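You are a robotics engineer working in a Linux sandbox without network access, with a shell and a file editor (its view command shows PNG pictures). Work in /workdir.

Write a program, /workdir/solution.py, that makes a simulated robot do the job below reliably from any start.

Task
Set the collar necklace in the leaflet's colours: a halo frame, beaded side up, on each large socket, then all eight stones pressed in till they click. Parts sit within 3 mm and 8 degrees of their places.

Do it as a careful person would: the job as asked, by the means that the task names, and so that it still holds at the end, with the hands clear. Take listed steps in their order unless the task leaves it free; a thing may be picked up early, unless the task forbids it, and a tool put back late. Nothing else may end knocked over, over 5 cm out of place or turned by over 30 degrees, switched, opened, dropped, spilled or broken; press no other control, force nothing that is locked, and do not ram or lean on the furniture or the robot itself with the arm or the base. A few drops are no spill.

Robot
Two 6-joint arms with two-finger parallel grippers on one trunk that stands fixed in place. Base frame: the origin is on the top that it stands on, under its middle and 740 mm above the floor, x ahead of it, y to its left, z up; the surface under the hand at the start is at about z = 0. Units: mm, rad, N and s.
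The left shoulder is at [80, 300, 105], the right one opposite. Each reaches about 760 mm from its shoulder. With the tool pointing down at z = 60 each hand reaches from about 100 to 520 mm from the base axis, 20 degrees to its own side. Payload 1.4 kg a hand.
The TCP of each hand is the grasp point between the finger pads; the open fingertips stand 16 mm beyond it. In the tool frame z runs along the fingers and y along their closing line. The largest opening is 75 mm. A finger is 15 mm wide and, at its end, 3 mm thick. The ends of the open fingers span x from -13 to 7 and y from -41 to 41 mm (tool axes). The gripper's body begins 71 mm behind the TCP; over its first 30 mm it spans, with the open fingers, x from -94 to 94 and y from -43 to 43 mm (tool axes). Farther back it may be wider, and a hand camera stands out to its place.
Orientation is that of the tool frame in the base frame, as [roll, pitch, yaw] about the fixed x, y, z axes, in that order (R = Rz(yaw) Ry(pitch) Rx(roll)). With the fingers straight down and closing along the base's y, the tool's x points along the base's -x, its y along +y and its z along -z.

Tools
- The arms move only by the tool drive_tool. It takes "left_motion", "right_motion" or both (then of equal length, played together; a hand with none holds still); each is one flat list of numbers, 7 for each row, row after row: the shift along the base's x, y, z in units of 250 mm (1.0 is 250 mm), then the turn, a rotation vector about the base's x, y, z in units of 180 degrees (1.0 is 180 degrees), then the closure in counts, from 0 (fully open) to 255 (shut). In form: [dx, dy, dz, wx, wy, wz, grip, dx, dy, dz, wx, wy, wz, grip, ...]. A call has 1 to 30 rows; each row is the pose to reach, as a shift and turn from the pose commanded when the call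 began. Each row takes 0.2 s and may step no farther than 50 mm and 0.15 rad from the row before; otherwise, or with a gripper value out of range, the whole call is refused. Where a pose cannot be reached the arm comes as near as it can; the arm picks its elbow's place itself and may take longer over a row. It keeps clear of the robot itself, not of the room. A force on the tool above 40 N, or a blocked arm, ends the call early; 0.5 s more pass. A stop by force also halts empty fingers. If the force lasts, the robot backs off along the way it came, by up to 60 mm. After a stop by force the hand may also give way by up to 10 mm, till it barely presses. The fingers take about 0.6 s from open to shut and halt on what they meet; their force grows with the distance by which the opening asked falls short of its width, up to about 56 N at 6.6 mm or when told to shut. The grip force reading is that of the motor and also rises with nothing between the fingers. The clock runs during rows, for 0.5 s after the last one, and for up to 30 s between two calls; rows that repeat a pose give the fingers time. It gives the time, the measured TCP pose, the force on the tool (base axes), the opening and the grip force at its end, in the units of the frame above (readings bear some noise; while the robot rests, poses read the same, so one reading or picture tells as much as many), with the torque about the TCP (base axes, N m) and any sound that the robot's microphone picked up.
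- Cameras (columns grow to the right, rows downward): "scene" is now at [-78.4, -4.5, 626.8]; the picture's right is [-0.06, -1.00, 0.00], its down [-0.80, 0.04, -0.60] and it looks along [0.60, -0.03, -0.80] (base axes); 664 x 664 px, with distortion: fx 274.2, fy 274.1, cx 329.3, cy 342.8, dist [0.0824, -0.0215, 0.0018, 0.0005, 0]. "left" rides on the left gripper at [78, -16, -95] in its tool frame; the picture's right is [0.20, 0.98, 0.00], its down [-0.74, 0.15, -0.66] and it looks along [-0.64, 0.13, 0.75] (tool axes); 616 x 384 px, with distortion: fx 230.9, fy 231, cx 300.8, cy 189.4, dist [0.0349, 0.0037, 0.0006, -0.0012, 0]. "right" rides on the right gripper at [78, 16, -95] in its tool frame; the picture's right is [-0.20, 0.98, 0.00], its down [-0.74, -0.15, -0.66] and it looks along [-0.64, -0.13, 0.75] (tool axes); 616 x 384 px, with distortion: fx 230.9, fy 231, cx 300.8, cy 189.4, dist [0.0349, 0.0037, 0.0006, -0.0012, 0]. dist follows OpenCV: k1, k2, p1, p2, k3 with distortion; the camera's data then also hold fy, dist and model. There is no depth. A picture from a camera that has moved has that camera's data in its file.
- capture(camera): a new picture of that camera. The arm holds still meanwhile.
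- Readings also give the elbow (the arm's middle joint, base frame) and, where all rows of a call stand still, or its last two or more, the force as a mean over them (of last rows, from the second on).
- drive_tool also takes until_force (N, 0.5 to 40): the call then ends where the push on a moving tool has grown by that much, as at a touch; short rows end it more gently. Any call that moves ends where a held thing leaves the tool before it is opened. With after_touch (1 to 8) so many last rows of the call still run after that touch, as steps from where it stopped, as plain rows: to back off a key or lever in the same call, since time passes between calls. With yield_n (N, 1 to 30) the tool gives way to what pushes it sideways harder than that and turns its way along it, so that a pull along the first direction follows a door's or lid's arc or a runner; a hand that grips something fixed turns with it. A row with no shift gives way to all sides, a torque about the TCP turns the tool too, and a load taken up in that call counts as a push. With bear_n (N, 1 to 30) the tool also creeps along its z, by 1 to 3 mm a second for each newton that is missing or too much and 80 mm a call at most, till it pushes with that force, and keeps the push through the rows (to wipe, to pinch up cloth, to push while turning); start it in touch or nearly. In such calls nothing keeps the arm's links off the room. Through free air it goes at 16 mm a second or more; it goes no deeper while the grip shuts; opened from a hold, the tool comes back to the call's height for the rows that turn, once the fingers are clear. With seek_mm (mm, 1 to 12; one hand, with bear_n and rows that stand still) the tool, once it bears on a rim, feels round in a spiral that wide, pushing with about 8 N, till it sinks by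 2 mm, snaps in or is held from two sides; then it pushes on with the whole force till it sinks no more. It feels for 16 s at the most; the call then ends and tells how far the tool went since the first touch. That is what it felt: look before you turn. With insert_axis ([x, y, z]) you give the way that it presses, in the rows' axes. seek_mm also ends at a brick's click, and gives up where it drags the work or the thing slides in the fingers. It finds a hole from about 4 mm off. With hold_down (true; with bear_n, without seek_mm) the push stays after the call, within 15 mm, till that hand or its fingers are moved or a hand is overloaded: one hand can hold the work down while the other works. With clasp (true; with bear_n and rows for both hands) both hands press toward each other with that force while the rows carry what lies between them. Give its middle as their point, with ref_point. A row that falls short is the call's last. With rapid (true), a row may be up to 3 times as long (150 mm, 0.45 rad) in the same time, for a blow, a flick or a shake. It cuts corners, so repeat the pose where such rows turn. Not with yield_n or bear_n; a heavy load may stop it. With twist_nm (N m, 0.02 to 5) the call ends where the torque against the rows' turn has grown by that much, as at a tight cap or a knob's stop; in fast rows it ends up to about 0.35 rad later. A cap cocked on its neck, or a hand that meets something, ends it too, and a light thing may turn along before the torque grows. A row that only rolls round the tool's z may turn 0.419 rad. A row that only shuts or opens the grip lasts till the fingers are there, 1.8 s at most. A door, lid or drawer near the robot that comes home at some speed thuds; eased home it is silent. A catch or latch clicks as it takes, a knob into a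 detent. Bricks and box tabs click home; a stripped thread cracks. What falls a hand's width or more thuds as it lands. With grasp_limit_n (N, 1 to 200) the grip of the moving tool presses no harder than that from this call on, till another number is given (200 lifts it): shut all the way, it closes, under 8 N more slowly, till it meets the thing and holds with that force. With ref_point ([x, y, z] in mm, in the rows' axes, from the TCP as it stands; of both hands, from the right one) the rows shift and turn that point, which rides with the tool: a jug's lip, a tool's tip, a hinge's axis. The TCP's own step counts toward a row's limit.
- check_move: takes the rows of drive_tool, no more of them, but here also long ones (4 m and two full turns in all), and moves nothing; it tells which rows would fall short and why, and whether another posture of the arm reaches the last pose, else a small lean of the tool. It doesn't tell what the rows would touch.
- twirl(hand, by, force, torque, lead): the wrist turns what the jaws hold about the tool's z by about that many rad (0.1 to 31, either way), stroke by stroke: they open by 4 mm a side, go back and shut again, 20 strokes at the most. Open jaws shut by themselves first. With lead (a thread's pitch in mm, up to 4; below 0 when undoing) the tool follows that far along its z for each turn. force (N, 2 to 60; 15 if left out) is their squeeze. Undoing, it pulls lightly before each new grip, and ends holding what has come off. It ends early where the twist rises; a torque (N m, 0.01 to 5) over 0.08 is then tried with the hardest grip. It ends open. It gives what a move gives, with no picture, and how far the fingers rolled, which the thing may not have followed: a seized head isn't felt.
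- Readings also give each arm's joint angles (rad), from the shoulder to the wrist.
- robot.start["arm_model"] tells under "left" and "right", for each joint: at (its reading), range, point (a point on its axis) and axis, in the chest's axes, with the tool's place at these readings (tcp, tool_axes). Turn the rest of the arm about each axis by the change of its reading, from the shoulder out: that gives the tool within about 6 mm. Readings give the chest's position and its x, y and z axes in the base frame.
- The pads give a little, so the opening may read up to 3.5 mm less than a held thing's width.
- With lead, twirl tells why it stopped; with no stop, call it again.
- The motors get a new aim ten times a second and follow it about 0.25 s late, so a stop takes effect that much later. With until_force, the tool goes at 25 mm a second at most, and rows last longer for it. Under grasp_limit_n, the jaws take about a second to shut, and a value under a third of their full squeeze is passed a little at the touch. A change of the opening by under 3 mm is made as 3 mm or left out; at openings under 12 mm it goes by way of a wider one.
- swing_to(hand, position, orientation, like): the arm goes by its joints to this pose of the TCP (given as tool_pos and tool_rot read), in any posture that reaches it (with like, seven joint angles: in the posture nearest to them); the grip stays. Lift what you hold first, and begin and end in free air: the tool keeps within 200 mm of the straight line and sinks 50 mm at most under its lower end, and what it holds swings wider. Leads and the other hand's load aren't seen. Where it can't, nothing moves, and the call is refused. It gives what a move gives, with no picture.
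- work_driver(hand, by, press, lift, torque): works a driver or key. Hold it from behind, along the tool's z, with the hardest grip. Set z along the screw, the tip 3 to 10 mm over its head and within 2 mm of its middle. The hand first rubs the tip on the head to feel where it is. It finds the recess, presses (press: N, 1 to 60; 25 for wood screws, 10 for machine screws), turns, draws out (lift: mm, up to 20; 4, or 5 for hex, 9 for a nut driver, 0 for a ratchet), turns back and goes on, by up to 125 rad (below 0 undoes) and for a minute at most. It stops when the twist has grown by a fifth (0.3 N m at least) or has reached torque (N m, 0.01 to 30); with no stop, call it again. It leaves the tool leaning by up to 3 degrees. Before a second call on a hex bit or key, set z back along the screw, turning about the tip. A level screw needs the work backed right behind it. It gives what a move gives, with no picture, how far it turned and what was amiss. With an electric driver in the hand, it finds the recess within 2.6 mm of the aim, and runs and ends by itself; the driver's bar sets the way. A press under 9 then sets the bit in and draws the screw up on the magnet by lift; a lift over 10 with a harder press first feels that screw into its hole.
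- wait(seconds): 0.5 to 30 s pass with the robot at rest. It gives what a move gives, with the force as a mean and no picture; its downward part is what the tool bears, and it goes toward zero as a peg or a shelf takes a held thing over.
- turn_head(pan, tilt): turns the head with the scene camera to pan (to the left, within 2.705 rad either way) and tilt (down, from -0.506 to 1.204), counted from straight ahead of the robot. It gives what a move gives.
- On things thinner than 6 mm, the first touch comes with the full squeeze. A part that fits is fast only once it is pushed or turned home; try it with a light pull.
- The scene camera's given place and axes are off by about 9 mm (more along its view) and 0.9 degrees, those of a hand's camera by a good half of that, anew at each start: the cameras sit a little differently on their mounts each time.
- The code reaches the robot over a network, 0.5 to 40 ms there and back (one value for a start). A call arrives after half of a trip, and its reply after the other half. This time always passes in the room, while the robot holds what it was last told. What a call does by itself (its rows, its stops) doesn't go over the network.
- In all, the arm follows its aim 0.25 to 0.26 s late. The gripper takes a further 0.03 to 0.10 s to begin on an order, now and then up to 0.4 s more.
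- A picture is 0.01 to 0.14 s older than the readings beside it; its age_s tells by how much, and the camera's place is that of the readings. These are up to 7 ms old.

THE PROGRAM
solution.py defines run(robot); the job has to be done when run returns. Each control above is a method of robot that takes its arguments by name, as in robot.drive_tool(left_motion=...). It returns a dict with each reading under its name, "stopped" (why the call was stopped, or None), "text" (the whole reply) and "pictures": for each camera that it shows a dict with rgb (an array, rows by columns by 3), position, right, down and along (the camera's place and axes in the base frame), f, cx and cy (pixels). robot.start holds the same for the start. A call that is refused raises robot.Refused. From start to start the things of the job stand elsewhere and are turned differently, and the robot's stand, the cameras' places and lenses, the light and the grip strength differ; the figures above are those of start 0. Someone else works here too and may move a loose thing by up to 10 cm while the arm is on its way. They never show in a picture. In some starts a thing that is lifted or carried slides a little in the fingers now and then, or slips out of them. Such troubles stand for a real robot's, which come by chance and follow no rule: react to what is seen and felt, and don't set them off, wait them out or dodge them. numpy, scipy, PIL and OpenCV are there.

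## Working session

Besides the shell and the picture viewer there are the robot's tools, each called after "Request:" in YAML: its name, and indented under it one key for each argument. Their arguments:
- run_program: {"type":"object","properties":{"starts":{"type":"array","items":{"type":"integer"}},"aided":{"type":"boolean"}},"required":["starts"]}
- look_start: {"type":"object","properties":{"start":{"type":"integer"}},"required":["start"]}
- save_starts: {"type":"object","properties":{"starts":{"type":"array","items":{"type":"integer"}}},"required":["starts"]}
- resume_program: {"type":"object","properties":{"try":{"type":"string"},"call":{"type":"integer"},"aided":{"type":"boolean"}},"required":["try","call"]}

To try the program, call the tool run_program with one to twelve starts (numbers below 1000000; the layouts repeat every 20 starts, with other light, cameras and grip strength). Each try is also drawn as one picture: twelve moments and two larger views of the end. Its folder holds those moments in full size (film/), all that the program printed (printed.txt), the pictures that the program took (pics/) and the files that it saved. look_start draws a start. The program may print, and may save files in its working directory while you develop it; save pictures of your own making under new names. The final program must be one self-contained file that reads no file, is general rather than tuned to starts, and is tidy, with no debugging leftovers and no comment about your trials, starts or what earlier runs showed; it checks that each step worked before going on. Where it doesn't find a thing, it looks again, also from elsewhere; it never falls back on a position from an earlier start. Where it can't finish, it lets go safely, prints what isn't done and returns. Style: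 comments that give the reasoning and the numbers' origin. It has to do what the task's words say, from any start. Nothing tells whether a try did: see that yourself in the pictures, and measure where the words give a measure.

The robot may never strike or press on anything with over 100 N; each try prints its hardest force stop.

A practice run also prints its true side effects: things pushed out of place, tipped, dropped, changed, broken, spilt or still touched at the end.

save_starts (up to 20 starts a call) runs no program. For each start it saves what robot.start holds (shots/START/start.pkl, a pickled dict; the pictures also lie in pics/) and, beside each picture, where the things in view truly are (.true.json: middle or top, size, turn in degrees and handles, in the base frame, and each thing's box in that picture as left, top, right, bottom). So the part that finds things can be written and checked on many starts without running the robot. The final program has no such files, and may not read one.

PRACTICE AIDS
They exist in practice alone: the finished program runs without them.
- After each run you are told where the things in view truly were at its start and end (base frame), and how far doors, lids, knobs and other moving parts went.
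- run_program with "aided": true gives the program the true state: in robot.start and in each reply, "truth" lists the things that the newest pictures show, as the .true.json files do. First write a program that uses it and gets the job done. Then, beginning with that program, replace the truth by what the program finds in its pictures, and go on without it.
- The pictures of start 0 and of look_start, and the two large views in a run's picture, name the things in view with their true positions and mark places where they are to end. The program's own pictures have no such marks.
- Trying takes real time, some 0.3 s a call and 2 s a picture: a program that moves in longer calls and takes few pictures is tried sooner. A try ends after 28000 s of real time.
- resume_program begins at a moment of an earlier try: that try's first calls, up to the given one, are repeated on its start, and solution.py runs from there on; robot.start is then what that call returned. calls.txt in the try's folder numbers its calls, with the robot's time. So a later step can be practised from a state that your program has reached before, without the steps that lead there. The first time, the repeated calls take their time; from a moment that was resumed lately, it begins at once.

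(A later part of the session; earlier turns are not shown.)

```bash
cd /workdir && cat dev/brief.py && python3 dev/brief.py 053 | cut -c1-220 | head -150
```

```text
# brief.py RUN : one line per handled part
import sys,glob,re
for run in sorted(glob.glob(f'/workdir/runs/{sys.argv[1]}*')):
    print('##',run.split('/')[-1]);line=''
    for n in open(run+'/notes.txt'):
        n=re.sub(r'\s+',' ',n.strip()).replace('[ ','[').replace(' ]',']');m=re.match(r'\[(\d+)\] (.*)',n)
        if not m: continue
        i,t=m.groups()
        if t.startswith('== '): print(line);line=f'{i} '+t[10:].replace(' stone','').replace(' large','L').replace(' mini','M');g=0
        elif t.startswith('grip'): line+=' g'+t[t.rfind(' ',0,t.find('(')-1):].replace("'",'').replace(' ','')
        elif t.startswith('gauge'):
            g+=1
            if g==1: line+=' h'+t[6:t.find(']')+1]
            else:
                d=[float(x) for x in re.findall(r'\[(.*?)\]',t)[1].split()]
                if max(map(abs,d))>.5: line+=f' SL{i}{d[:2]}'
        elif t.startswith('stud down') or t.startswith('frame down') or t.startswith('top down'): line+=f' {t[0]}{i}'+t[t.find('['):]
        elif t.startswith('press'):
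            if 'snap' in t: line+=' SNAP'+t.split()[1]
        elif t.startswith('down'): line+=' SET'+t[4:]
        elif t.startswith('!!'): line+=f' !!{i}'+t[2:]
        elif t.startswith('Trace'): line+=' TRACEBACK'
    print(line)
## 053_start405

125 gold frame [-36.02 191.36 17.5] 0.00 -> 0 g0.41(left,-40,0,1.2,1.8,9) h[1.39 -0.76 13.83] SL147[0.45, 0.59] f161[-0.34 1.17 -2.01]
166 black frame [20.12 191.17 17.5] 0.00 -> 1 g0.45(left,-60,0,1.2,1.8,9) h[-0.16 0.22 13.84] f187[-0.92 0.02 -2.93]
192 gold frame [20.16 135.41 17.5] 0.00 -> 2 g0.67(left,-55,0,1.2,1.8,9) h[0.77 0.03 14.04] SL210[1.08, -0.2] f222[0.14 0.34 -3.28]
227 black frame [20. -134.98 17.5] 0.00 -> 3 g0.66(right,55,0,1.2,1.8,9) h[0.86 0.62 14.4] SL250[0.63, -0.17] SL253[-0.89, -0.17] SL264[0.85, 0.21] f264[-1.26 -0.35 -3.17]
269 gold frame [20.17 -191.13 17.5] 0.00 -> 4 g0.52(right,60,0,1.2,1.8,9) h[0.39 0.24 13.63] SL284[0.57, 0.08] SL287[-0.92, 0.06] SL304[1.08, -0.18] f304[-1.1 0.17 -2.41]
318 tealL [87.22 55.48 16.9] 0.00 -> 0 g1.01(left,-70,-10,1.2,1.6,9) !!392 the teal large stone has moved at the touch
400 tealL [84.77 55.92 16.53] 4.39 -> 0 g1.17(left,-35,-10,1.2,1.5,9) h[1.37 -0.26 13.07] SL448[0.68, 0.29] s448[-0.23 -0.13 -2.72] t464[-0.19 -0.65 0.42] SNAP18
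478 pinkL [108.3 -63.52 16.9] 0.00 -> 1 g0.75(right,105,0,1.2,1.4,9) h[1.62 -0.12 13.68] s509[-0.7 0.25 -2.24] SNAP18
523 purpleL [107.16 -168.13 16.9] 0.00 -> 2 g0.64(right,100,0,1.2,1.4,9) h[0.42 0.16 13.16] SL558[0.7, -0.36] s571[-0.21 -0.25 -3.22] SNAP18
590 pinkL [-88.06 -238.92 16.9] 0.00 -> 3 g0.67(right,25,0,1.2,1.4,9) h[0.68 -0.1 13.05] s632[-0.33 0.08 -2.81] SNAP18
646 tealL [-66.95 -123.96 16.9] 0.00 -> 4 g0.28(right,55,0,1.2,1.4,9) h[1.17 -0.42 13.14] SL670[0.89, 0.01] SL674[-0.86, 0.26] s674[-0.14 -0.38 -2.48] SNAP18
692 whiteM [-62.64 279.84 8.75] 0.00 -> 5 g0.60(left,-50,0,1.2,1.4,9) h[2.35 0.42 13.04] s726[0.54 -0.13 -2.97] SNAP18
751 redM [-241.9 -101.94 8.75] 0.00 -> 6 g1.35(right,30,0,1.2,1.4,9) h[1.35 0.13 13.02] s795[0.16 -0.32 -2.63] SNAP18
808 whiteM [100.33 -208.05 16.75] 0.00 -> 7 g0.50(right,85,0,1.2,1.4,9) h[1.24 -0.54 12.75] s845[0.85 -0.25 -3.17] SNAP18
## 053_start406

93 pinkL [-18.07 -24.25 16.9] 0.00 -> None g0.02(right,50,0,1.2,1.4,9) h[1.24 0.01 12.43] SET [-70. -90. 8.] 0.57 -1.39 0.00
162 gold frame [-36.16 191.09 17.5] 0.00 -> 0 g0.46(left,-45,0,1.2,1.8,9) h[1.72 0.27 14.32] f192[-0.67 0.45 -3.66]
197 black frame [20.16 191.19 17.5] 0.00 -> 1 g0.44(left,-60,0,1.2,1.8,9) h[0.68 0.06 13.87] SL230[0.72, 0.79] f230[-0.35 0.49 -3.15]
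235 gold frame [19.96 135.15 17.5] 0.00 -> 2 g0.49(left,-55,0,1.2,1.8,9) h[2.52 -0.01 14.62] SL252[-0.73, -0.47] f268[-0.36 -0. -4.03]
273 black frame [20.12 -134.85 17.5] 0.00 -> 3 g0.55(right,55,0,1.2,1.8,9) h[0.42 -0.28 13.17] SL293[-0.06, 0.74] SL311[0.76, 0.25] f311[-1.02 -0.77 -2.69]
316 gold frame [20.32 -190.94 17.5] 0.00 -> 4 g0.47(right,60,0,1.2,1.8,9) h[0.72 -0.14 13.58] SL333[1.09, -0.07] f348[-0.81 -0.42 -2.44]
363 tealL [-140.1 126.92 20.9] 0.00 -> 0 g0.17(left,-45,0,1.2,1.4,9) h[1.85 -0.18 13.5] s398[-0.13 0.4 -2.18] t413[-0.49 0.32 -0.11] SNAP18 !!427 the pink large stone isn't where it was
445 pinkL [-113.84 -124.89 16.96] 24.00 -> 1 g1.69(right,25,-10,1.2,1.7,9) h[1.79 -0.04 12.89] SET [-100. 80. 8.] 3.47 14.44 0.00 SL469[0.58, 0.28]
497 pinkL [-102.36 76.91 16.9] 0.00 -> 1 g0.25(left,-30,0,1.2,1.4,9) h[2.58 0.25 13.49] s539[-0.56 0.7 -2.34] SNAP18
555 purpleL [74.14 -146.94 16.5] 27.50 -> 2 g1.43(right,70,0,1.2,2.0,9) h[3.35 0.04 13.] SET [-70. -100. 8.] 1.65 27.15 1.15
597 purpleL [-70.46 -99.34 16.9] 0.00 -> 2 g0.33(right,45,0,1.2,1.4,9) h[0.5 -0.49 12.44] SL626[0.11, 0.81] s640[-0.53 -0.49 -2.4] SNAP18
660 pinkL [-119.19 -197.23 16.9] 0.00 -> 3 g0.70(right,50,0,1.2,1.4,9) h[2.2 -0.14 13.45] s705[-0.68 -0.38 -2.68] SNAP18
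721 tealL [110.07 87.43 16.9] 0.00 -> 4 g1.94(left,-75,-10,1.2,1.6,9) h[2.58 -0. 13.45] SL769[-0.55, 0.13] s788[2.32 -3.06 -1.1] s805[0.1 -0.17 -2.73] SNAP18
818 whiteM [-54.17 288.5 8.73] 7.77 -> 5 g0.95(left,-80,0,1.2,1.6,9) h[1.14 0.1 12.38] SL846[0.13, 0.51] s846[0.29 0.49 -2.32] t861[0.6 -0.83 -1.04] SNAP18
888 redM [-216.15 -138.25 8.75] 0.00 -> 6 g1.27(right,25,0,1.2,1.4,9) h[1.16 0.22 14.11] s924[0.16 -0.14 -2.57] SNAP18
940 whiteM [73.9 53.78 16.29] 3.39 -> 7 g1.29(left,-90,0,1.2,1.5,9) h[1.37 0.04 11.76] s1052[1.09 0.35 -3.53] SNAP18
## 053_start408

108 gold frame [-36.1 190.99 17.5] 0.00 -> 0 g0.46(left,-40,0,1.2,1.8,9) h[0.05 0.26 13.79] SL126[1.18, 0.18] f139[0.02 -0.27 -2.81]
144 black frame [20.16 191.14 17.5] 0.00 -> 1 g0.58(left,-60,0,1.2,1.8,9) h[-0.05 0.38 13.06] SL159[0.27, -0.62] f166[0.05 -0.69 -2.47]
171 gold frame [20.31 134.73 17.5] 0.00 -> 2 g1.00(left,-55,0,1.2,1.8,9) h[2. 0.54 13.72] SL203[-1.02, -0.69] f203[0.21 0.71 -2.74]
208 black frame [20.07 -134.93 17.5] 0.00 -> 3 g0.66(right,55,0,1.2,1.8,9) h[1.25 -0.18 12.83] SL247[0.45, 0.54] f255[-0.66 0.23 -2.33]
260 gold frame [20.08 -191.15 17.5] 0.00 -> 4 g0.52(right,55,0,1.2,1.8,9) h[2.61 0.47 13.05] f303[-0.75 0.03 -2.2]
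317 tealL [-76.59 277.47 8.9] 0.00 -> 0 g0.32(left,-30,0,1.2,1.4,9) h[0.6 0. 13.1] SL347[0.52, 0.21] s347[-0.33 0.45 -2.76] SNAP18
363 pinkL [140.15 36.95 20.9] 0.00 -> 1 g2.07(right,145,20,1.2,1.9,9) h[2.83 -0.01 13.36] SL391[-0.6, -0.31] !!395 the black frame doesn't lie on socket 2 SET [-70. -90. 8.] 1.19 20.51 0.51 SL400[0.55, 0.16]
434 black frame [-44.69 37.67 12.7] 0.00 -> 1
445 pinkL [-70.05 -89.19 16.9] 0.00 -> 1 g0.41(right,20,0,1.2,1.4,9) h[2.23 0.26 12.27] s472[-0.51 -0.16 -2.24] SNAP18
486 purpleL [99.15 -142.09 16.9] 0.00 -> 2 g0.89(right,120,0,1.2,1.4,9) h[0.29 -0.28 12.33] SL518[0.66, 0.16] SL527[-0.13, 0.57] s527[-0.3 0.18 -2.98] t542[-0.65 -0.15 -0.03] SNAP18
552 pinkL [-68.04 -285.92 8.9] 0.00 -> 3 g0.81(right,10,0,1.2,1.4,9) h[1.11 0.11 13.27] s587[-0.63 -0.1 -2.79] SNAP18
600 tealL [117.36 -26.9 16.9] 0.00 -> 4 g0.72(right,130,0,1.2,1.4,9) h[-0.19 0.2 12.4] s644[-0.31 0.12 -3.27] SNAP18
660 whiteM [93.81 166.33 16.75] 0.00 -> 5 g1.08(left,-90,0,1.2,1.4,9) h[1.36 -0.02 12.17] SL705[0.05, 0.59] s705[0.63 0.24 -2.49] SNAP18
723 redM [-104.5 -24.67 16.75] 0.00 -> 6 g0.35(right,25,0,1.2,1.4,9) h[0.57 0.06 13.28] s745[-0.36 -0.02 -2.6] SNAP18
770 whiteM [-191.83 -173.71 8.75] 0.00 -> 7 g1.95(right,5,10,1.2,1.6,9) h[1.98 -0.11 12.97] s804[-0.07 -0.33 -2.94] SNAP18
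## 053_start409

90 gold frame [-35.74 191.18 17.5] 0.00 -> 0 g0.94(right,-40,0,1.2,1.8,9) h[1.36 -0. 14.68] SL111[-0.23, -0.51] SL114[-1.24, 0.14] f118[0.83 -0.23 -3.35]
123 black frame [20.15 191.05 17.5] 0.00 -> 1 g0.91(right,-60,0,1.2,1.8,9) h[0.77 -0.36 14.18] SL156[0.12, 0.55] f170[-0.21 0.21 -3.38]
175 gold frame [20.19 135.17 17.5] 0.00 -> 2 g0.83(right,-50,0,1.2,1.8,9) h[1.21 -0.56 13.03] SL231[-0.25, 0.58] f242[-0.39 -0.26 -2.44]
247 black frame [20.07 -134.82 17.5] 0.00 -> 3 g0.49(right,50,0,1.2,1.8,9) h[1.14 0.19 14.26] f275[-0.62 -0.39 -3.26]
280 gold frame [20.05 -191.04 17.5] 0.00 -> 4 g0.53(right,55,0,1.2,1.8,9) h[0.77 0.58 13.75] SL297[-0.26, -0.56] SL315[-1.24, 0.32] f315[1.23 0.38 -2.73]
326 tealL [-119.14 92.83 16.9] 0.00 -> 0 g0.57(right,0,0,1.2,1.4,9) h[1.05 -0.32 13.06] s351[0.49 -0.04 -3.09] t367[0.49 1.3 0.37] SNAP18
381 pinkL [-127.28 -5.32 16.9] 0.00 -> 1 g0.45(right,35,0,1.2,1.4,9) h[1.08 -0.29 12.6] s419[-0.46 -0.39 -2.58] SNAP18
432 purpleL [83.08 -175.05 16.9] 0.00 -> 2 g0.46(right,75,0,1.2,1.4,9) h[1.52 0.42 12.52] s477[-0.5 -0.24 -2.95] SNAP18
491 pinkL [7.93 -34.36 16.9] 0.00 -> 3 g0.06(right,20,0,1.2,1.4,9) h[0.69 0.06 13.32] s521[-0.69 -0.47 -2.61] SNAP18
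534 tealL [105.19 -33.03 16.9] 0.00 -> 4 g0.56(right,95,0,1.2,1.4,9) h[0.26 -0.24 12.84] s566[-0. -0.55 -2.94] t589[-0.35 -0.06 -0.72] SNAP18
599 whiteM [-121.94 132.04 16.75] 0.00 -> 5 g0.53(right,-10,0,1.2,1.4,9) h[1.05 -0.29 13.21] s622[0.02 -0.52 -2.71] SNAP18
647 redM [-167.93 -132.77 8.75] 0.00 -> 6 g2.24(right,80,0,1.2,1.4,9) h[1.2 0.11 13.12] s696[-0.02 0.26 -2.96] SNAP18
710 whiteM [-6.21 28.21 16.75] 0.00 -> 7 g0.11(right,30,0,1.2,1.4,9) h[0.84 0. 13.71] SL738[-0.13, 0.6] s745[0.59 -0.28 -2.56] SNAP18
## 053_start411

105 pinkL [8.38 70.27 16.12] 0.75 -> None g0.15(left,-15,0,1.2,1.4,9) h[1.26 0.27 12.92] SET [10. 0. 8.] 0.37 0.56 0.00
143 gold frame [-35.86 191.18 17.5] 0.00 -> 0 g0.38(left,-20,0,1.2,1.8,9) h[3.28 -0.35 13.64] SL174[0.97, 0.31] f174[-0.16 0.56 -3.08]
179 black frame [20.13 191.19 17.5] 0.00 -> 1 g0.47(left,-55,0,1.2,1.8,9) h[0.95 -0.17 13.39] f214[0.22 -0.09 -2.63]
219 gold frame [20.06 135.25 17.5] 0.00 -> 2 g0.56(left,-55,0,1.2,1.8,9) h[0.98 0.12 14.7] f261[-0.55 1.01 -3.96]
266 black frame [20.04 -134.72 17.5] 0.00 -> 3 g0.64(left,50,0,1.2,1.8,9) h[-0.81 0.21 13.36] SL286[0.23, 0.6] f291[0.12 0.33 -2.65]
296 gold frame [20.17 -190.99 17.5] 0.00 -> 4 g1.00(left,55,0,1.2,1.8,9) h[0.29 0.24 14.22] SL310[-0.32, -0.65] f319[0.39 -0.51 -3.89]
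330 tealL [126.15 71.25 16.9] 0.00 -> 0 g0.60(left,-85,0,1.2,1.4,9) !!363 the teal large stone has moved at the touch
372 tealL [128.29 72.26 16.9] 0.00 -> 0 g1.31(left,80,0,1.2,1.4,9) h[1.27 0.13 13.33] s442[-0.83 0.61 -2.21] SNAP18
455 pinkL [5.75 -2.18 16.9] 0.00 -> 1 g0.21(left,-10,0,1.2,1.4,9) h[1.06 0.2 12.43] SL470[-0.45, -0.77] SL476[0.28, 0.59] s488[-0.72 0.18 -2.58] SNAP18
501 purpleL [111.13 -46.81 16.9] 0.00 -> 2 g1.13(left,70,0,1.2,1.4,9) h[0.6 -0.01 13.] s539[-0.65 0.62 -2.27] SNAP18
556 pinkL [-85.1 -230.07 16.9] 0.00 -> 3 g1.59(left,30,0,1.2,1.4,9) !!587 the pink large stone has moved at the touch
599 pinkL [-84. -231.53 16.9] 0.00 -> 3 g1.73(left,-20,0,1.2,1.4,9) h[0.8 0.27 12.26] s631[-0.55 0.01 -2.68] SNAP18
658 tealL [-236.87 -114.78 8.9] 0.00 -> 4 g1.58(left,-70,0,1.2,1.4,9) h[0.28 -0.15 12.84] s699[-0.25 0.06 -2.66] SNAP18
712 whiteM [112.52 6.07 16.75] 0.00 -> 5 g1.03(left,-85,0,1.2,1.4,9) h[0.92 -0.59 13.45] s771[-0.82 -0.81 -2.63] SNAP18
797 redM [-172.46 -157.57 8.75] 0.00 -> 6 g0.84(left,20,0,1.2,1.4,9) h[0.76 0.07 13.29] s858[-0.17 0.11 -3.18] SNAP18
872 whiteM [-122.75 -12.14 16.75] 0.00 -> 7 g0.51(left,-40,0,1.2,1.4,9) h[0.73 0.46 12.75] s906[0.42 0.19 -2.8] SNAP18
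## 053_start412

169 gold frame [-36.01 191.22 17.5] 0.00 -> 0 g0.43(left,-45,0,1.2,1.8,9) h[0.81 -0.12 13.72] SL190[-0.37, 0.72] SL193[0.24, -0.7] f200[0.08 0.83 -2.87]
205 black frame [20.21 191.17 17.5] 0.00 -> 1 g0.61(left,-60,0,1.2,1.8,9) h[1.38 -0.02 13.99] f242[2.01 -2.1 -0.62] f251[0.1 -2.62 -0.68] f261[0.03 -0.56 -1.96]
266 gold frame [20.08 135.04 17.5] 0.00 -> 2 g0.84(left,-55,0,1.2,1.8,9) h[1.22 -0.04 13.24] SL288[-0.99, -0.57] f301[-0.84 0.12 -2.96]
306 black frame [20.05 -134.83 17.5] 0.00 -> 3 g0.61(right,55,0,1.2,1.8,9) h[2.1 0.46 14.22] SL336[-0.09, -0.52] f336[0.52 -0.19 -2.84]
341 gold frame [20.2 -190.96 17.5] 0.00 -> 4 g0.53(right,60,0,1.2,1.8,9) h[0.29 0.2 13.27] SL356[0.9, 0.31] SL359[0.27, -0.56] SL368[-0.09, -0.8] f368[-0.24 -0.64 -1.84] f379[-0.14 -0.24 -1.77] f396[0.28 -0.64 -1.94]
428 tealL [-226.4 140.97 8.9] 0.00 -> 0 g1.34(left,-50,0,1.2,1.4,9) h[0.79 -0.21 12.65] s486[-0.34 0.62 -2.55] SNAP18
503 pinkL [82.21 45.91 16.9] 0.00 -> 1 g0.86(right,-45,0,1.2,1.4,9) h[0.16 0.12 13.1] s594[-0.89 -0.19 -2.5] SNAP18
607 purpleL [69.98 -207.08 16.9] 0.00 -> 2 g0.45(right,70,0,1.2,1.4,9) h[1.02 -0.13 12.76] SL634[0.54, -0.23] s651[-0.24 -0.02 -3.19] SNAP18
681 pinkL [-111.93 -182.96 16.9] 0.00 -> 3 g1.46(right,-10,0,1.2,1.4,9) h[1.28 -0.01 13.31] s732[0.92 1.03 -0.37] SL744[-0.68, 0.22] s744[-0.43 -0.37 -2.64] SNAP18
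758 tealL [15.43 47.76 16.22] 2.98 -> 4 g0.30(right,45,0,1.2,1.5,9) h[1.25 -0.02 12.42] s798[-0.06 -0.28 -2.63] SNAP18
820 whiteM [-129.07 161.18 15.95] 35.00 -> 5 g2.48(left,25,31,1.2,1.5,9) h[0.16 0.78 12.44] SET [-100. 80. 8.] 0.79 -3.78 0.00 SL841[-0.32, -0.52]
860 whiteM [-103.25 80.14 16.75] 0.00 -> 5 g0.62(left,-50,0,1.2,1.4,9) h[0.36 0.23 12.58] SL907[-0.91, -0.5] s914[-0.05 -0.8 -2.78] SNAP18
954 redM [-159.46 -192.14 8.75] 0.00 -> 6 g8.44(right,-10,10,-3.8,2.6,9) h[-4.93 0.46 12.73] SL997[0.92, -0.1] s1015[-0.68 0.16 -3.17] SNAP18
1029 whiteM [40.17 -49.75 16.75] 0.00 -> 7 g0.46(right,35,0,1.2,1.4,9) h[0.26 -0.1 13.51] s1078[-0.2 0.19 -2.88] SNAP18
## 053_start413

110 pinkL [-39.25 -76.38 16.9] 0.00 -> None g0.01(right,40,0,1.2,1.4,9) h[0.99 -0.07 12.81] SL126[0.64, 0.23] SET [-70. -90. 8.] 0.53 0.02 0.00 SL129[-1.26, -0.01]
140 gold frame [-36.15 191.1 17.5] 0.00 -> 0 g0.54(left,-35,0,1.2,1.8,9) h[0.52 -0.06 13.38] f179[-0.52 0.18 -2.73]
184 black frame [20.11 191.1 17.5] 0.00 -> 1 g0.39(left,-60,0,1.2,1.8,9) h[2. -0.04 13.64] f206[-0.52 0.68 -3.1]
225 whiteM [-92.95 -23.89 16.75] 0.00 -> None g0.39(right,-20,0,1.2,1.4,9) !!255 the white mini stone has moved at the touch
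256 gold frame [20.1 135.13 17.5] 0.00 -> 2 g0.83(left,-75,0,1.2,1.8,9) h[1.42 0.33 13.81] SL280[-0.76, -0.69] SL283[0.62, 0.52] f295[0.08 0.06 -3.36]
300 black frame [20.02 -135.01 17.5] 0.00 -> 3 g0.61(right,40,0,1.2,1.8,9) h[1.23 0.28 13.5] SL322[-0.33, -0.56] f330[-0.86 -0.44 -2.29]
335 gold frame [20.06 -191.1 17.5] 0.00 -> 4 g0.68(right,75,0,1.2,1.8,9) h[1.88 0.44 13.3] f360[-0.17 0.63 -2.02]
402 tealL [-180.3 183.57 8.9] 0.00 -> 0 g1.78(left,-15,10,1.2,1.6,9) h[2.4 0.28 12.94] !!433 the gold frame doesn't lie on socket 1 SET [-100. 80. 8.] 2.38 9.98 0.00
473 gold frame [-19.43 67.47 12.7] 0.00 -> 0
486 whiteM [-91.86 -21.97 16.75] 0.00 -> None g0.48(right,80,0,1.2,1.4,9) h[0.31 0.47 13.31] SET [-100. -80. 8.] 1.13 0.46 0.00
527 tealL [-101.19 78.01 16.9] 0.00 -> 0 g0.31(left,-30,0,1.2,1.4,9) h[1.39 0.05 12.43] s561[-0.47 0.27 -2.58] SNAP18
593 pinkL [-198.61 117.49 8.9] 0.00 -> 1 g1.38(left,-40,0,1.2,1.4,9) h[1.14 -0.02 12.68] s636[-0.7 0.24 -2.44] SNAP18
649 purpleL [125.22 106.36 16.9] 0.00 -> 2 g0.78(left,-90,0,1.2,1.4,9) h[1.12 -0.07 13.7] s685[0.38 0.32 -3.46] SNAP18 !!702 the pink large stone isn't where it was
726 pinkL [-19.92 -112.81 16.98] 24.00 -> 3 g1.93(right,125,0,1.2,2.0,9) h[3.24 -0.25 12.68] SET [-60. -100. 8.] 1.82 23.80 0.00
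760 pinkL [-61.59 -100.56 16.9] 0.00 -> 3 g0.39(right,40,0,1.2,1.4,9) h[1.08 -0. 12.56] SL806[0.52, 0.08] s806[-0.57 -0.54 -2.86] SNAP18
820 tealL [85.97 -109.99 16.9] 0.00 -> 4 g0.72(right,90,0,1.2,1.4,9) h[2.32 -0.39 13.12] s852[-0.29 -0.53 -2.74] SNAP18
866 whiteM [48.9 -6.82 16.75] 0.00 -> 5 g0.94(right,25,0,1.2,1.4,9) h[0.1 0.28 13.84] s904[0.49 -0.02 -2.95] SNAP18
928 redM [-120.07 131.98 16.75] 0.00 -> 6 g1.30(left,-60,0,1.2,1.4,9) h[1.93 -0.07 13.08] SL977[-0.28, 0.55] s977[0.3 0.17 -2.77] SNAP18
999 whiteM [-98.54 -81.67 16.75] 0.00 -> 7 g0.83(right,50,0,1.2,1.4,9) h[0.38 -0.01 13.01] s1036[0.12 0.27 -2.78] SNAP18
1089 whiteM [-85.81 -37.57 20.23] 4.83 -> 7
## 053_start415

143 tealL [-22.8 53.16 19.2] 0.00 -> None g0.27(right,25,0,1.2,1.4,9) h[1.6 -0.46 13.31] SET [-100. -80. 8.] 1.03 0.37 0.00
203 overturnedL [-174.42 48.29 5.39] 158.24 -> None g10.92(right,0,20,1.2,2.3,9) h[0.21 -0.27 16.54] SET [-10. -160. 8.] 11.05 -138.18 90.18 SL223[-0.63, 0.22]
238 gold frame [-35.86 191.02 17.5] 0.00 -> 0 g0.42(left,-40,0,1.2,1.8,9) h[1.94 -0.54 14.75] SL258[-0.59, -0.36] f266[-0.41 0.65 -3.35]
271 black frame [20.06 191.07 17.5] 0.00 -> 1 g0.52(left,-60,0,1.2,1.8,9) h[1.31 -0.01 14.58] f298[-0.36 0.61 -3.52]
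303 gold frame [20.48 134.93 17.5] 0.00 -> 2 g0.75(left,-55,0,1.2,1.8,9) h[4.09 0.22 13.25] SL330[0.98, 0.73] SL347[0.03, -0.66] f347[-0.43 -0.07 -2.2]
352 black frame [20.09 -135. 17.5] 0.00 -> 3 g0.66(right,55,0,1.2,1.8,9) h[2.82 0.01 12.96] f396[-0.48 -0.82 -1.35] f409[-0.82 0.18 -1.64] f417[1.32 1.5 -1.24] SL421[-0.12, -0.71] f421[-1.22 -1.75 -1.22] f430[0.46 1.12 -
474 black frame [-63.77 -107.1 10.4] 0.00 -> 3 g1.21(right,25,0,1.2,1.4,9) h[2.19 -0.15 16.16] SL574[-0.69, -0.03] f591[-0.78 0.02 -4.19]
596 gold frame [20.08 -190.98 17.5] 0.00 -> 4 g0.72(right,60,0,1.2,1.8,9) h[0.98 -0.01 13.02] SL623[-0.35, -0.63] SL638[0.23, -0.59] f638[0.65 -0.15 -1.26] f646[0.37 0.45 -1.17] f660[0.15 0.74 -1.31] f671[0.03 -0.78 -1.2
720 gold frame [-33.27 -101.49 10.4] 0.00 -> None g0.71(right,45,0,1.2,1.4,9) h[1.78 0.12 15.81] SL791[1.61, -0.15] SET [-50. -100. 8.] 1.10 -0.14 0.00
809 gold frame [-43.05 -86.7 12.7] 0.00 -> None g0.14(right,20,0,1.2,1.8,9) h[3.04 0.05 14.13] SET [-50. -100. 8.] 1.52 0.18 0.18 SL827[-0.02, -0.55]
842 gold frame [-35.97 -91.78 12.7] 0.00 -> None g0.05(right,35,0,1.2,1.8,9) h[0.09 0.64 13.87] SL857[1.09, -0.75] SET [-50. -100. 8.28] 1.30 0.33 0.33
875 gold frame [-36.21 -92.1 12.7] 0.00 -> None g0.04(right,30,0,1.2,1.8,9) h[1.08 0.74 14.06] SET [-50. -100. 8.] 1.38 0.01 0.01
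916 gold frame [-35.7 -92.45 12.7] 0.00 -> None g0.12(right,25,0,1.2,1.8,9) h[4.41 -0.09 14.95] SET [-50. -100. 8.] 1.27 -0.31 0.00
950 gold frame [-56.97 -104.11 10.4] 0.00 -> 4 g1.28(right,-5,0,1.2,1.4,9) h[1.24 0.04 16.65] SL1049[0.73, -0.2] f1053[-1.08 -1.12 -3.73]
1067 tealL [-45.54 287.82 8.9] 0.00 -> 0 g0.44(left,-25,0,1.2,1.4,9) h[0.94 0.2 13.54] s1094[-0.18 0.24 -3.09] SNAP18
1110 pinkL [25.72 34.89 16.9] 0.00 -> 1 g0.58(right,0,0,1.2,1.4,9) h[1.46 -0.5 13.15] s1162[-0.43 -0.33 -2.77] SNAP18
1175 purpleL [19.95 -84.16 16.9] 0.00 -> 2 g0.33(right,25,0,1.2,1.4,9) h[2.43 0.09 12.66] s1220[-0.74 -0.3 -2.37] SNAP18
1234 pinkL [-9.33 -159.69 18.1] 90.00 -> 3 g6.01(right,95,35,1.2,2.5,9) h[-1.52 0.24 12.9] SET [0. -170. 8.] 4.63 -54.67 6.67
1268 pinkL [-0.69 -172.79 16.9] 0.00 -> 3 g0.49(right,75,0,1.2,1.4,9) h[1.16 0.41 12.55] SL1308[1.1, -0.19] s1308[-0.74 -0.5 -3.07] SNAP18
1321 tealL [-98.61 -81.16 16.9] 0.00 -> 4 g0.27(right,50,0,1.2,1.4,9) h[2.05 0.16 13.23] s1368[-0.65 -0.37 -2.23] SNAP18
1382 whiteM [63.45 -61.4 16.75] 0.00 -> 5 g0.67(right,45,0,1.2,1.4,9) h[-0.5 0.13 12.57] s1418[-0.05 0.38 -3.03] SNAP18
1441 redM [-216.33 -91.23 8.75] 0.00 -> 6 g1.15(right,35,0,1.2,1.4,9) h[-0.19 0.18 12.97] s1472[-0.29 -0.03 -2.56] SNAP18
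1486 whiteM [-69.77 -70.09 16.75] 0.00 -> 7 g0.37(right,55,0,1.2,1.4,9) !!1513 the white mini stone has moved at the touch
1522 whiteM [-68.08 -71.01 16.75] 0.00 -> 7 g0.28(right,25,0,1.2,1.4,9) h[1.06 -0.48 12.55] s1545[0.18 -0.41 -2.87] SNAP18
1584 whiteM [-81.88 39.48 20.] 4.11 -> 5
## 053_start416
```

```bash
cd /workdir && cat src/00_doc.py src/10_base.py src/20_model.py
```

```text
"""Set the collar necklace: five halo frames, then eight stones, in the leaflet's colours.

The arms' readings are centimetres and degrees off, while a stud has to meet its funnel within
about a millimetre. So all work is done by sight, in the frame of the board:

1. The head's camera finds the board and the collar on it.
2. Every picture of a hand's camera is placed by the edges of board and collar. That tells where
   the hand truly is, and teaches a model of the arm's errors.
3. The parts are found by fitting their outlines to several views, the pattern is read from the
   leaflet's last panel, and whatever lies in the way is set aside.
4. A part is gripped by its rim, measured between the fingers and let down on its socket. A frame
   has to sink round the socket; a stone has to sink into the funnel and is pressed till it clicks.
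   A stone that lies tilted or overturned is first stood up on the mat, in several grips if need be.
5. A step that fails raises Trouble. The program then empties the hand, looks for what is missing
   and plans anew. At the end it looks the sockets over and draws both hands back.

Lengths are in mm, angles in rad and forces in N.
"""
import re
from collections import Counter
from copy import copy
from dataclasses import dataclass, replace
from functools import lru_cache, partial
from itertools import product

import cv2
import numpy as np
from scipy.ndimage import gaussian_filter1d
from scipy.optimize import linear_sum_assignment
from scipy.spatial.transform import Rotation

DEG = np.pi / 180
UP = np.array([0.0, 0.0, 1.0])
LEVEL = np.eye(3)[:2]
BALL = np.array([np.divide(v, np.linalg.norm(v)) for v in product((-1, 0, 1), repeat=3) if any(v)])


class Trouble(Exception):
    """A step didn't work; the message says what was seen or felt."""


# ---------------------------------------------------------------- geometry

def unit(v):
    v = np.asarray(v, float)
    return v / np.maximum(np.linalg.norm(v, axis=-1, keepdims=True), 1e-12)


def norm(v):
    return np.linalg.norm(v, axis=-1)


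def rot(w):
    return cv2.Rodrigues(np.array(w, float))[0]


def pose(R=np.eye(3), p=(0, 0, 0)):
    T = np.eye(4)
    T[:3, :3], T[:3, 3] = R, p
    return T


def flat_pose(x, y, yaw):
    return pose(rot(yaw * UP), (x, y, 0))


def apply(T, points):
    return np.asarray(points, float) @ T[:3, :3].T + T[:3, 3]


def shifted(T, by):
    return pose(T[:3, :3], T[:3, 3] + by)


def nudge(T, twist):
    """T shifted by twist[:3] and turned about its own origin by twist[3:]."""
    return pose(rot(twist[3:6]) @ T[:3, :3], T[:3, 3] + twist[:3])


def gap(goal, T):
    """The twist that nudges T to goal."""
    turn = Rotation.from_matrix(goal[:3, :3] @ T[:3, :3].T).as_rotvec()
    return np.r_[goal[:3, 3] - T[:3, 3], turn]


def down(yaw, lean=0.0):
    """Tool axes with the fingers down and the camera looking towards yaw.

    A positive lean tips the hand's body that way too, about the closing line.
    """
    return rot(yaw * UP) @ rot([0, lean, 0]) @ np.diag([-1.0, 1.0, -1.0])


def heading(angle):
    return np.stack([np.cos(angle), np.sin(angle), np.zeros_like(angle)], -1)


def tilt_of(axis):
    return np.arccos(np.clip(axis[2], -1, 1))


# ------------------------------------------------------------------ cameras

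class View:
    """A picture with its lens and its camera's pose T."""

    def __init__(self, picture):
        self.rgb = np.asarray(picture["rgb"], np.float32)
        self.focal = np.array([picture["f"], picture.get("fy", picture["f"])])
        self.centre = np.array([picture["cx"], picture["cy"]])
        self.dist = np.array(picture.get("dist", np.zeros(5)), float)
        u, _, vt = np.linalg.svd(np.c_[picture["right"], picture["down"], picture["along"]])
        self.T = pose(u @ vt, picture["position"])
        self.clear = np.ones(self.rgb.shape[:2], np.uint8)   # 0 where the hand hides the scene
        self.hidden = []                                     # balls round parts that hide edges
        self.placed = False                                  # whether landmarks have borne T out

    @property
    def eye(self):
        return self.T[:3, 3]

    def project(self, points):
        """Pixels of points; those behind the camera or far outside its field land at -1000."""
        c = (np.asarray(points, float) - self.eye) @ self.T[:3, :3]
        x, y = np.moveaxis(c[..., :2] / np.maximum(c[..., 2:], 1e-3), -1, 0)
        r = np.minimum(x * x + y * y, 4.0)
        k1, k2, p1, p2, k3 = self.dist
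        g = 1 + r * (k1 + r * (k2 + r * k3))
        uv = np.stack([x * g + 2 * p1 * x * y + p2 * (r + 2 * x * x),
                       y * g + p1 * (r + 2 * y * y) + 2 * p2 * x * y], -1)
        return np.where((c[..., 2:] > 1) & (r[..., None] < 4), uv * self.focal + self.centre, -1e3)

    def rays(self, uv):
        K = np.array([[self.focal[0], 0, self.centre[0]], [0, self.focal[1], self.centre[1]], [0, 0, 1]])
        n = cv2.undistortPoints(np.array(uv, float).reshape(-1, 1, 2), K, self.dist).reshape(-1, 2)
        return unit(np.c_[n, np.ones(len(n))] @ self.T[:3, :3].T)

    def sample(self, uv, image=None, how=cv2.INTER_LINEAR):
        uv = np.atleast_2d(uv).astype(np.float32)
        grid = uv if uv.ndim == 3 else uv[:, None]
        out = cv2.remap(self.rgb if image is None else image, grid[..., 0], grid[..., 1], how)
        return out if uv.ndim == 3 else out[:, 0]

    def sees(self, points):
        return self.sample(self.project(points), self.clear, cv2.INTER_NEAREST) > 0

    def blank(self, corners):
        """Mark the hull of the corners as not clear."""
        # Straight lines bend in the lens, so the corners are joined by points in between.
        share = np.linspace(0, 1, 9)[:, None, None, None]
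        uv = self.project(corners[None] * share + corners[:, None] * (1 - share)).reshape(-1, 2)
        uv = np.round(uv[uv[:, 0] > -999]).astype(np.int32)
        if len(uv):
            cv2.fillConvexPoly(self.clear, cv2.convexHull(uv), 0)

    def plan(self, xs, ys, z):
        """The plane at height z as seen from above, and where it is in view."""
        uv = self.project(np.stack(np.broadcast_arrays(xs[:, None], ys[None], z), -1))
        return self.sample(uv), self.sample(uv, self.clear, cv2.INTER_NEAREST) > 0

    def edges(self, points, tangents, channel, reach):
        """Look for an edge across each model point, up to reach pixels off.

        The edge is one where the colour channel (weights of R, G, B) falls from the tangent's
        left to its right. Gives the offsets (pixels), how a shift of the point would change
        them (pixels per mm), and the edge's step (0 where there is none).
        """
        uv = self.project(points)
        along = unit(self.project(points + 0.05 * tangents) - uv)
        out = np.c_[-along[:, 1], along[:, 0]]
        steps = np.arange(-reach - 2, reach + 2.01, 0.25)
        lines = uv[:, None] + steps[:, None] * out[:, None]
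        colours = self.sample(lines, how=cv2.INTER_CUBIC)
        level = (colours * np.asarray(channel, np.float32).reshape(-1, 1, 3)).sum(2)
        fall = -4 * gaussian_filter1d(level, 2, axis=1, order=1)
        i, j = np.arange(len(uv)), fall[:, 8:-8].argmax(1) + 8
        a, b, c = fall[i, j - 1], fall[i, j], fall[i, j + 1]
        offset = steps[j] + 0.125 * (a - c) / np.minimum(a - 2 * b + c, -1e-6)
        found = (j > 8) & (j < len(steps) - 9) & (b > 2.5 + 0.04 * colours[i, j].max(1))
        for side in (-8, 8):
            found &= self.sample(lines[i, j + side], self.clear, cv2.INTER_NEAREST) > 0
        slope = np.stack([((self.project(points + 0.05 * e) - uv) * out).sum(1) for e in np.eye(3)], 1)
        return offset * found, np.where(found[:, None], slope / 0.05, 0), b * found


def twist_rows(points, slope, origin):
    """How the edge offsets change with a twist of the model about origin."""
    return np.c_[slope, np.cross(points - origin, slope)]


def robust_step(rows, offsets, information, pull, reach):
    """One step of a fit to edges, under a Gaussian prior whose mean lies at pull.

    Edges are taken as good to half a pixel; false ones are weighed down ever more strictly.
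    Gives the step, its information matrix and the offsets that remain.
    """
    step = np.zeros(len(pull))
    for scale in reach * np.array([1.0, 0.6, 0.4, 0.3, 0.25, 0.25]):
        weight = 1 / (1 + ((offsets - rows @ step) / scale) ** 2) ** 2 / max(0.5, scale / 2) ** 2
        total = information + rows.T @ (rows * weight[:, None])
        step = np.linalg.solve(total, information @ pull + rows.T @ (weight * offsets))
    return step, total, offsets - rows @ step


# ------------------------------------------------------- the kit's measures
# All in mm, measured by fitting these outlines to hand camera pictures. The job is worked in
# the board's frame: the origin on the table under its middle, x away from the robot.

BOARD_HALF = np.array([145.0, 250.0])
BOARD_Z, RIM_Z = 8.0, 12.0
POSTS = np.array([(20, 135), (20, 191), (-36, 191), (20, -135), (20, -191)], float)
POST_R, POST_Z, POST_SEAT = 5.73, 18.0, 15.1   # the white posts that the frames come on
HOLDERS = [(x, y, 6.38, 3.07) for x, y in [(-36, 135), (-92, 135), (-36, -135), (-36, -191), (-92, -135)]]
HOLDERS += [(x, y, 5.05, 2.24) for x, y in [(-92, 191), (-92, -191), (76, -135)]]   # x, y, radius, bore
HOLDER_Z = 14.5
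RIM_WIDTH = 6.0
LEAFLET_X, LEAFLET_LEAN = 174.0, 28.5 * DEG     # its lower edge behind the board, and how it leans back

# The collar's frame has its origin in the middle of the neck ring; its sockets lie on two arcs
# towards -x, listed from +y to -y (from left to right for the robot).
COLLAR_ON_BOARD = (30.0, 0.0)
PLATE_Z, SOCKET_Z = 10.3, 14.0
CLICK_DEPTH = 4.1                              # of a stud's tip under its socket's top, once home
NECK_R, BAND_R = 59.16, 66.74
LARGE_AT, LARGE_ARC, LARGE_LOBE = np.array([-54, -27, 0, 27, 54]) * DEG, 83.0, 16.66
MINI_AT, MINI_ARC, MINI_LOBE, STEM = np.array([-19, 0, 19]) * DEG, 118.0, 10.69, 7.28
SOCKETS = np.r_[-LARGE_ARC * heading(LARGE_AT), -MINI_ARC * heading(MINI_AT)] + SOCKET_Z * UP

RED, BLUE, WARM = np.array([1.0, 0, 0]), np.array([0, 0, 1.0]), np.array([0.7, 0.3, 0])

# A finger's outline as its camera sees it: tool x, distance outward from the pad, tool z. It runs
# down the far edge, over the tip and up the outside; the ends lead on into the gripper's body.
FINGER = np.array([[-50.86, 2.31, -35.0], [-6.38, -0.45, 14.39], [4.95, 0.47, 16.96],
                   [6.19, 2.72, 16.37], [6.31, 7.58, -11.45], [6.35, 22.81, -48.0]])
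TIP = np.array([-0.5, 0.0, 16.9])              # the middle between the fingers' ends
# The gripper's body and the wrist, as tool x, half width and z. The fingers' roots and the camera's
# radius were measured by leaning the hand till it met the table; the rest is the robot's data.
BODY = np.array([(x, y, z) for x, half, z in ((-100, 43, -57), (-80, 43, -60), (-60, 43, -65), (-40, 43, -71),
                                              (-10, 43, -71), (20, 43, -71), (20, 43, -101), (-94, 43, -101),
                                              (50, 15, -95), (-50, 45, -170), (45, 45, -170))
                 for y in np.linspace(-half, half, 7)])
CAMERA_R = 16.0


def placed(R, where, point=TIP):
    """The pose with axes R that has its point at where."""
    return pose(R, np.asarray(where, float) - R @ point)


def arc(centre, radius, first, last, z, count, inward=False):
    """Points and tangents of a level arc; its inside is the bright side unless inward."""
    a = np.linspace(first, last, count)
    points = np.r_[centre[:2], z] - radius * heading(a)
    return points, heading(a + (np.pi / 2 if inward else -np.pi / 2))


def joined(pieces):
    return [np.concatenate(column) for column in zip(*pieces)]


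def collar_outline():
    middle = np.zeros(2)
    pieces = [arc(middle, NECK_R, -148 * DEG, 148 * DEG, PLATE_Z, 100, inward=True)]
    for s in (1, -1):
        pieces.append(arc(middle, BAND_R, s * 74 * DEG, s * 148 * DEG, PLATE_Z, 28))
        for k, first, last, count in ((2, -5, 165, 22), (1, 20, 85, 8), (0, 37, 58, 3)):
            pieces.append(arc(SOCKETS[2 + s * k], LARGE_LOBE, s * first * DEG, s * last * DEG, PLATE_Z, count))
    for socket, a in zip(SOCKETS[5:], MINI_AT):
        pieces.append(arc(socket, MINI_LOBE, a - 120 * DEG, a + 120 * DEG, PLATE_Z, 20))
        for s in (1, -1):
            stem = -np.outer([101, 104, 107], heading(a)) + s * STEM * heading(a + np.pi / 2) + PLATE_Z * UP
            pieces.append((stem, np.tile(-s * heading(a), (3, 1))))
    return joined(pieces)


def board_marks():
    """The fixed white rings and posts, with the colour channel that shows each best."""
    pieces = []
    for x, y, radius, bore in HOLDERS:
        pieces.append((*arc((x, y), radius, 0, 330 * DEG, HOLDER_Z, 12), np.tile(RED, (12, 1))))
        pieces.append((*arc((x, y), bore, 0, 315 * DEG, HOLDER_Z, 8, inward=True), np.tile(RED, (8, 1))))
    for post in POSTS:
        pieces.append((*arc(post, POST_R, 0, 330 * DEG, POST_Z, 12), np.tile(BLUE, (12, 1))))
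    return joined(pieces)


def board_sides(eye):
    """The rim's top edges that stand against the table as seen from eye."""
    pieces = [(np.zeros((0, 3)),) * 3]
    for k in range(4):
        out, along = heading(k * np.pi / 2), heading((k - 1) * np.pi / 2)
        middle = out * BOARD_HALF[k % 2] + RIM_Z * UP
        if (middle - eye) @ out > 0:
            points = middle + np.outer(np.linspace(-0.96, 0.96, 30) * BOARD_HALF[1 - k % 2], along)
            pieces.append((points, np.tile(along, (30, 1)), np.tile(WARM, (30, 1))))
    return joined(pieces)


COLLAR_EDGE, BOARD_MARKS = collar_outline(), board_marks()


def on_collar(xy, margin=0.0):
    """Whether points of the collar's frame lie over its plate, widened by margin."""
    x, y = np.moveaxis(np.asarray(xy)[..., :2], -1, 0)
    r, a = np.hypot(x, y), np.abs(np.arctan2(y, -x))
    inside = (r > NECK_R - margin) & (r < np.where(a < 62 * DEG, 92, BAND_R) + margin) & (a < 152 * DEG)
    for k, socket in enumerate(SOCKETS):
        inside |= np.hypot(x - socket[0], y - socket[1]) < (LARGE_LOBE if k < 5 else MINI_LOBE) + margin
    for b in MINI_AT:
        inside |= (np.abs(y * np.cos(b) - x * np.sin(b)) < STEM + margin) & (x < 0) & (r > 90) & (r < MINI_ARC)
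    return inside


def finger_points(outline, side, opening):
    return (outline + [0, opening / 2, 0]) * [1, side, 1]


def finger_edges(opening, eye):
    """Points and tangents of both fingers' outlines in the tool's frame."""
    pieces = []
    for side in (1, -1):
        corners = finger_points(FINGER, side, opening)
        for k, count in enumerate((30, 3, 2, 14, 24)):
            # The pad's far edge is an outline only while the camera sees that pad.
            if k < 2 and opening / 2 - side * eye[1] < 2:
                continue
            a, b = corners[k:k + 2]
            margin = 0.08 if count > 3 else 0.3
            pieces.append((a + np.outer(np.linspace(margin, 1 - margin, count), b - a),
                           np.tile(side * unit(b - a), (count, 1))))
    return joined(pieces)


def hide_hand(view, opening):
    """Blank the gripper in a view that is posed in the tool's frame."""
    view.blank(np.array([[x, y, z] for x in (14, 20) for y in (-52, 52) for z in (-68, -100)]))
    pad = np.array([[-27, 0, -10], [6, 0, -11]])
    root = np.array([[-75, 0, -62], [10, 0, -62], [11, 26, -56], [6, 26, -80], [-60, 26, -62]])
    for side in (1, -1):
        view.blank(finger_points(np.r_[FINGER[1:5], pad], side, opening))
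        view.blank(finger_points(np.r_[FINGER[[0, 4, 5]], pad, root], side, opening))
    view.clear = cv2.erode(view.clear, np.ones((3, 3), np.uint8))


def fit_mount(view, opening, nominal):
    """The camera's true pose in the tool's frame, from the fingers that it sees."""
    information = np.diag(1 / np.array([6, 6, 6, 0.4 * DEG, 0.4 * DEG, 0.4 * DEG]) ** 2)
    view.T = nominal
    for reach in (22, 14, 8, 4, 2, 1.5):
        points, tangents = finger_edges(opening, view.eye)
        offset, slope, step = view.edges(points, tangents, (0.3, 0.2, 0.5), reach)
        rows = -twist_rows(points, slope, view.eye)[step > 0]
        view.T = nudge(view.T, robust_step(rows, offset[step > 0], information, gap(nominal, view.T), reach)[0])
    return view.T
```

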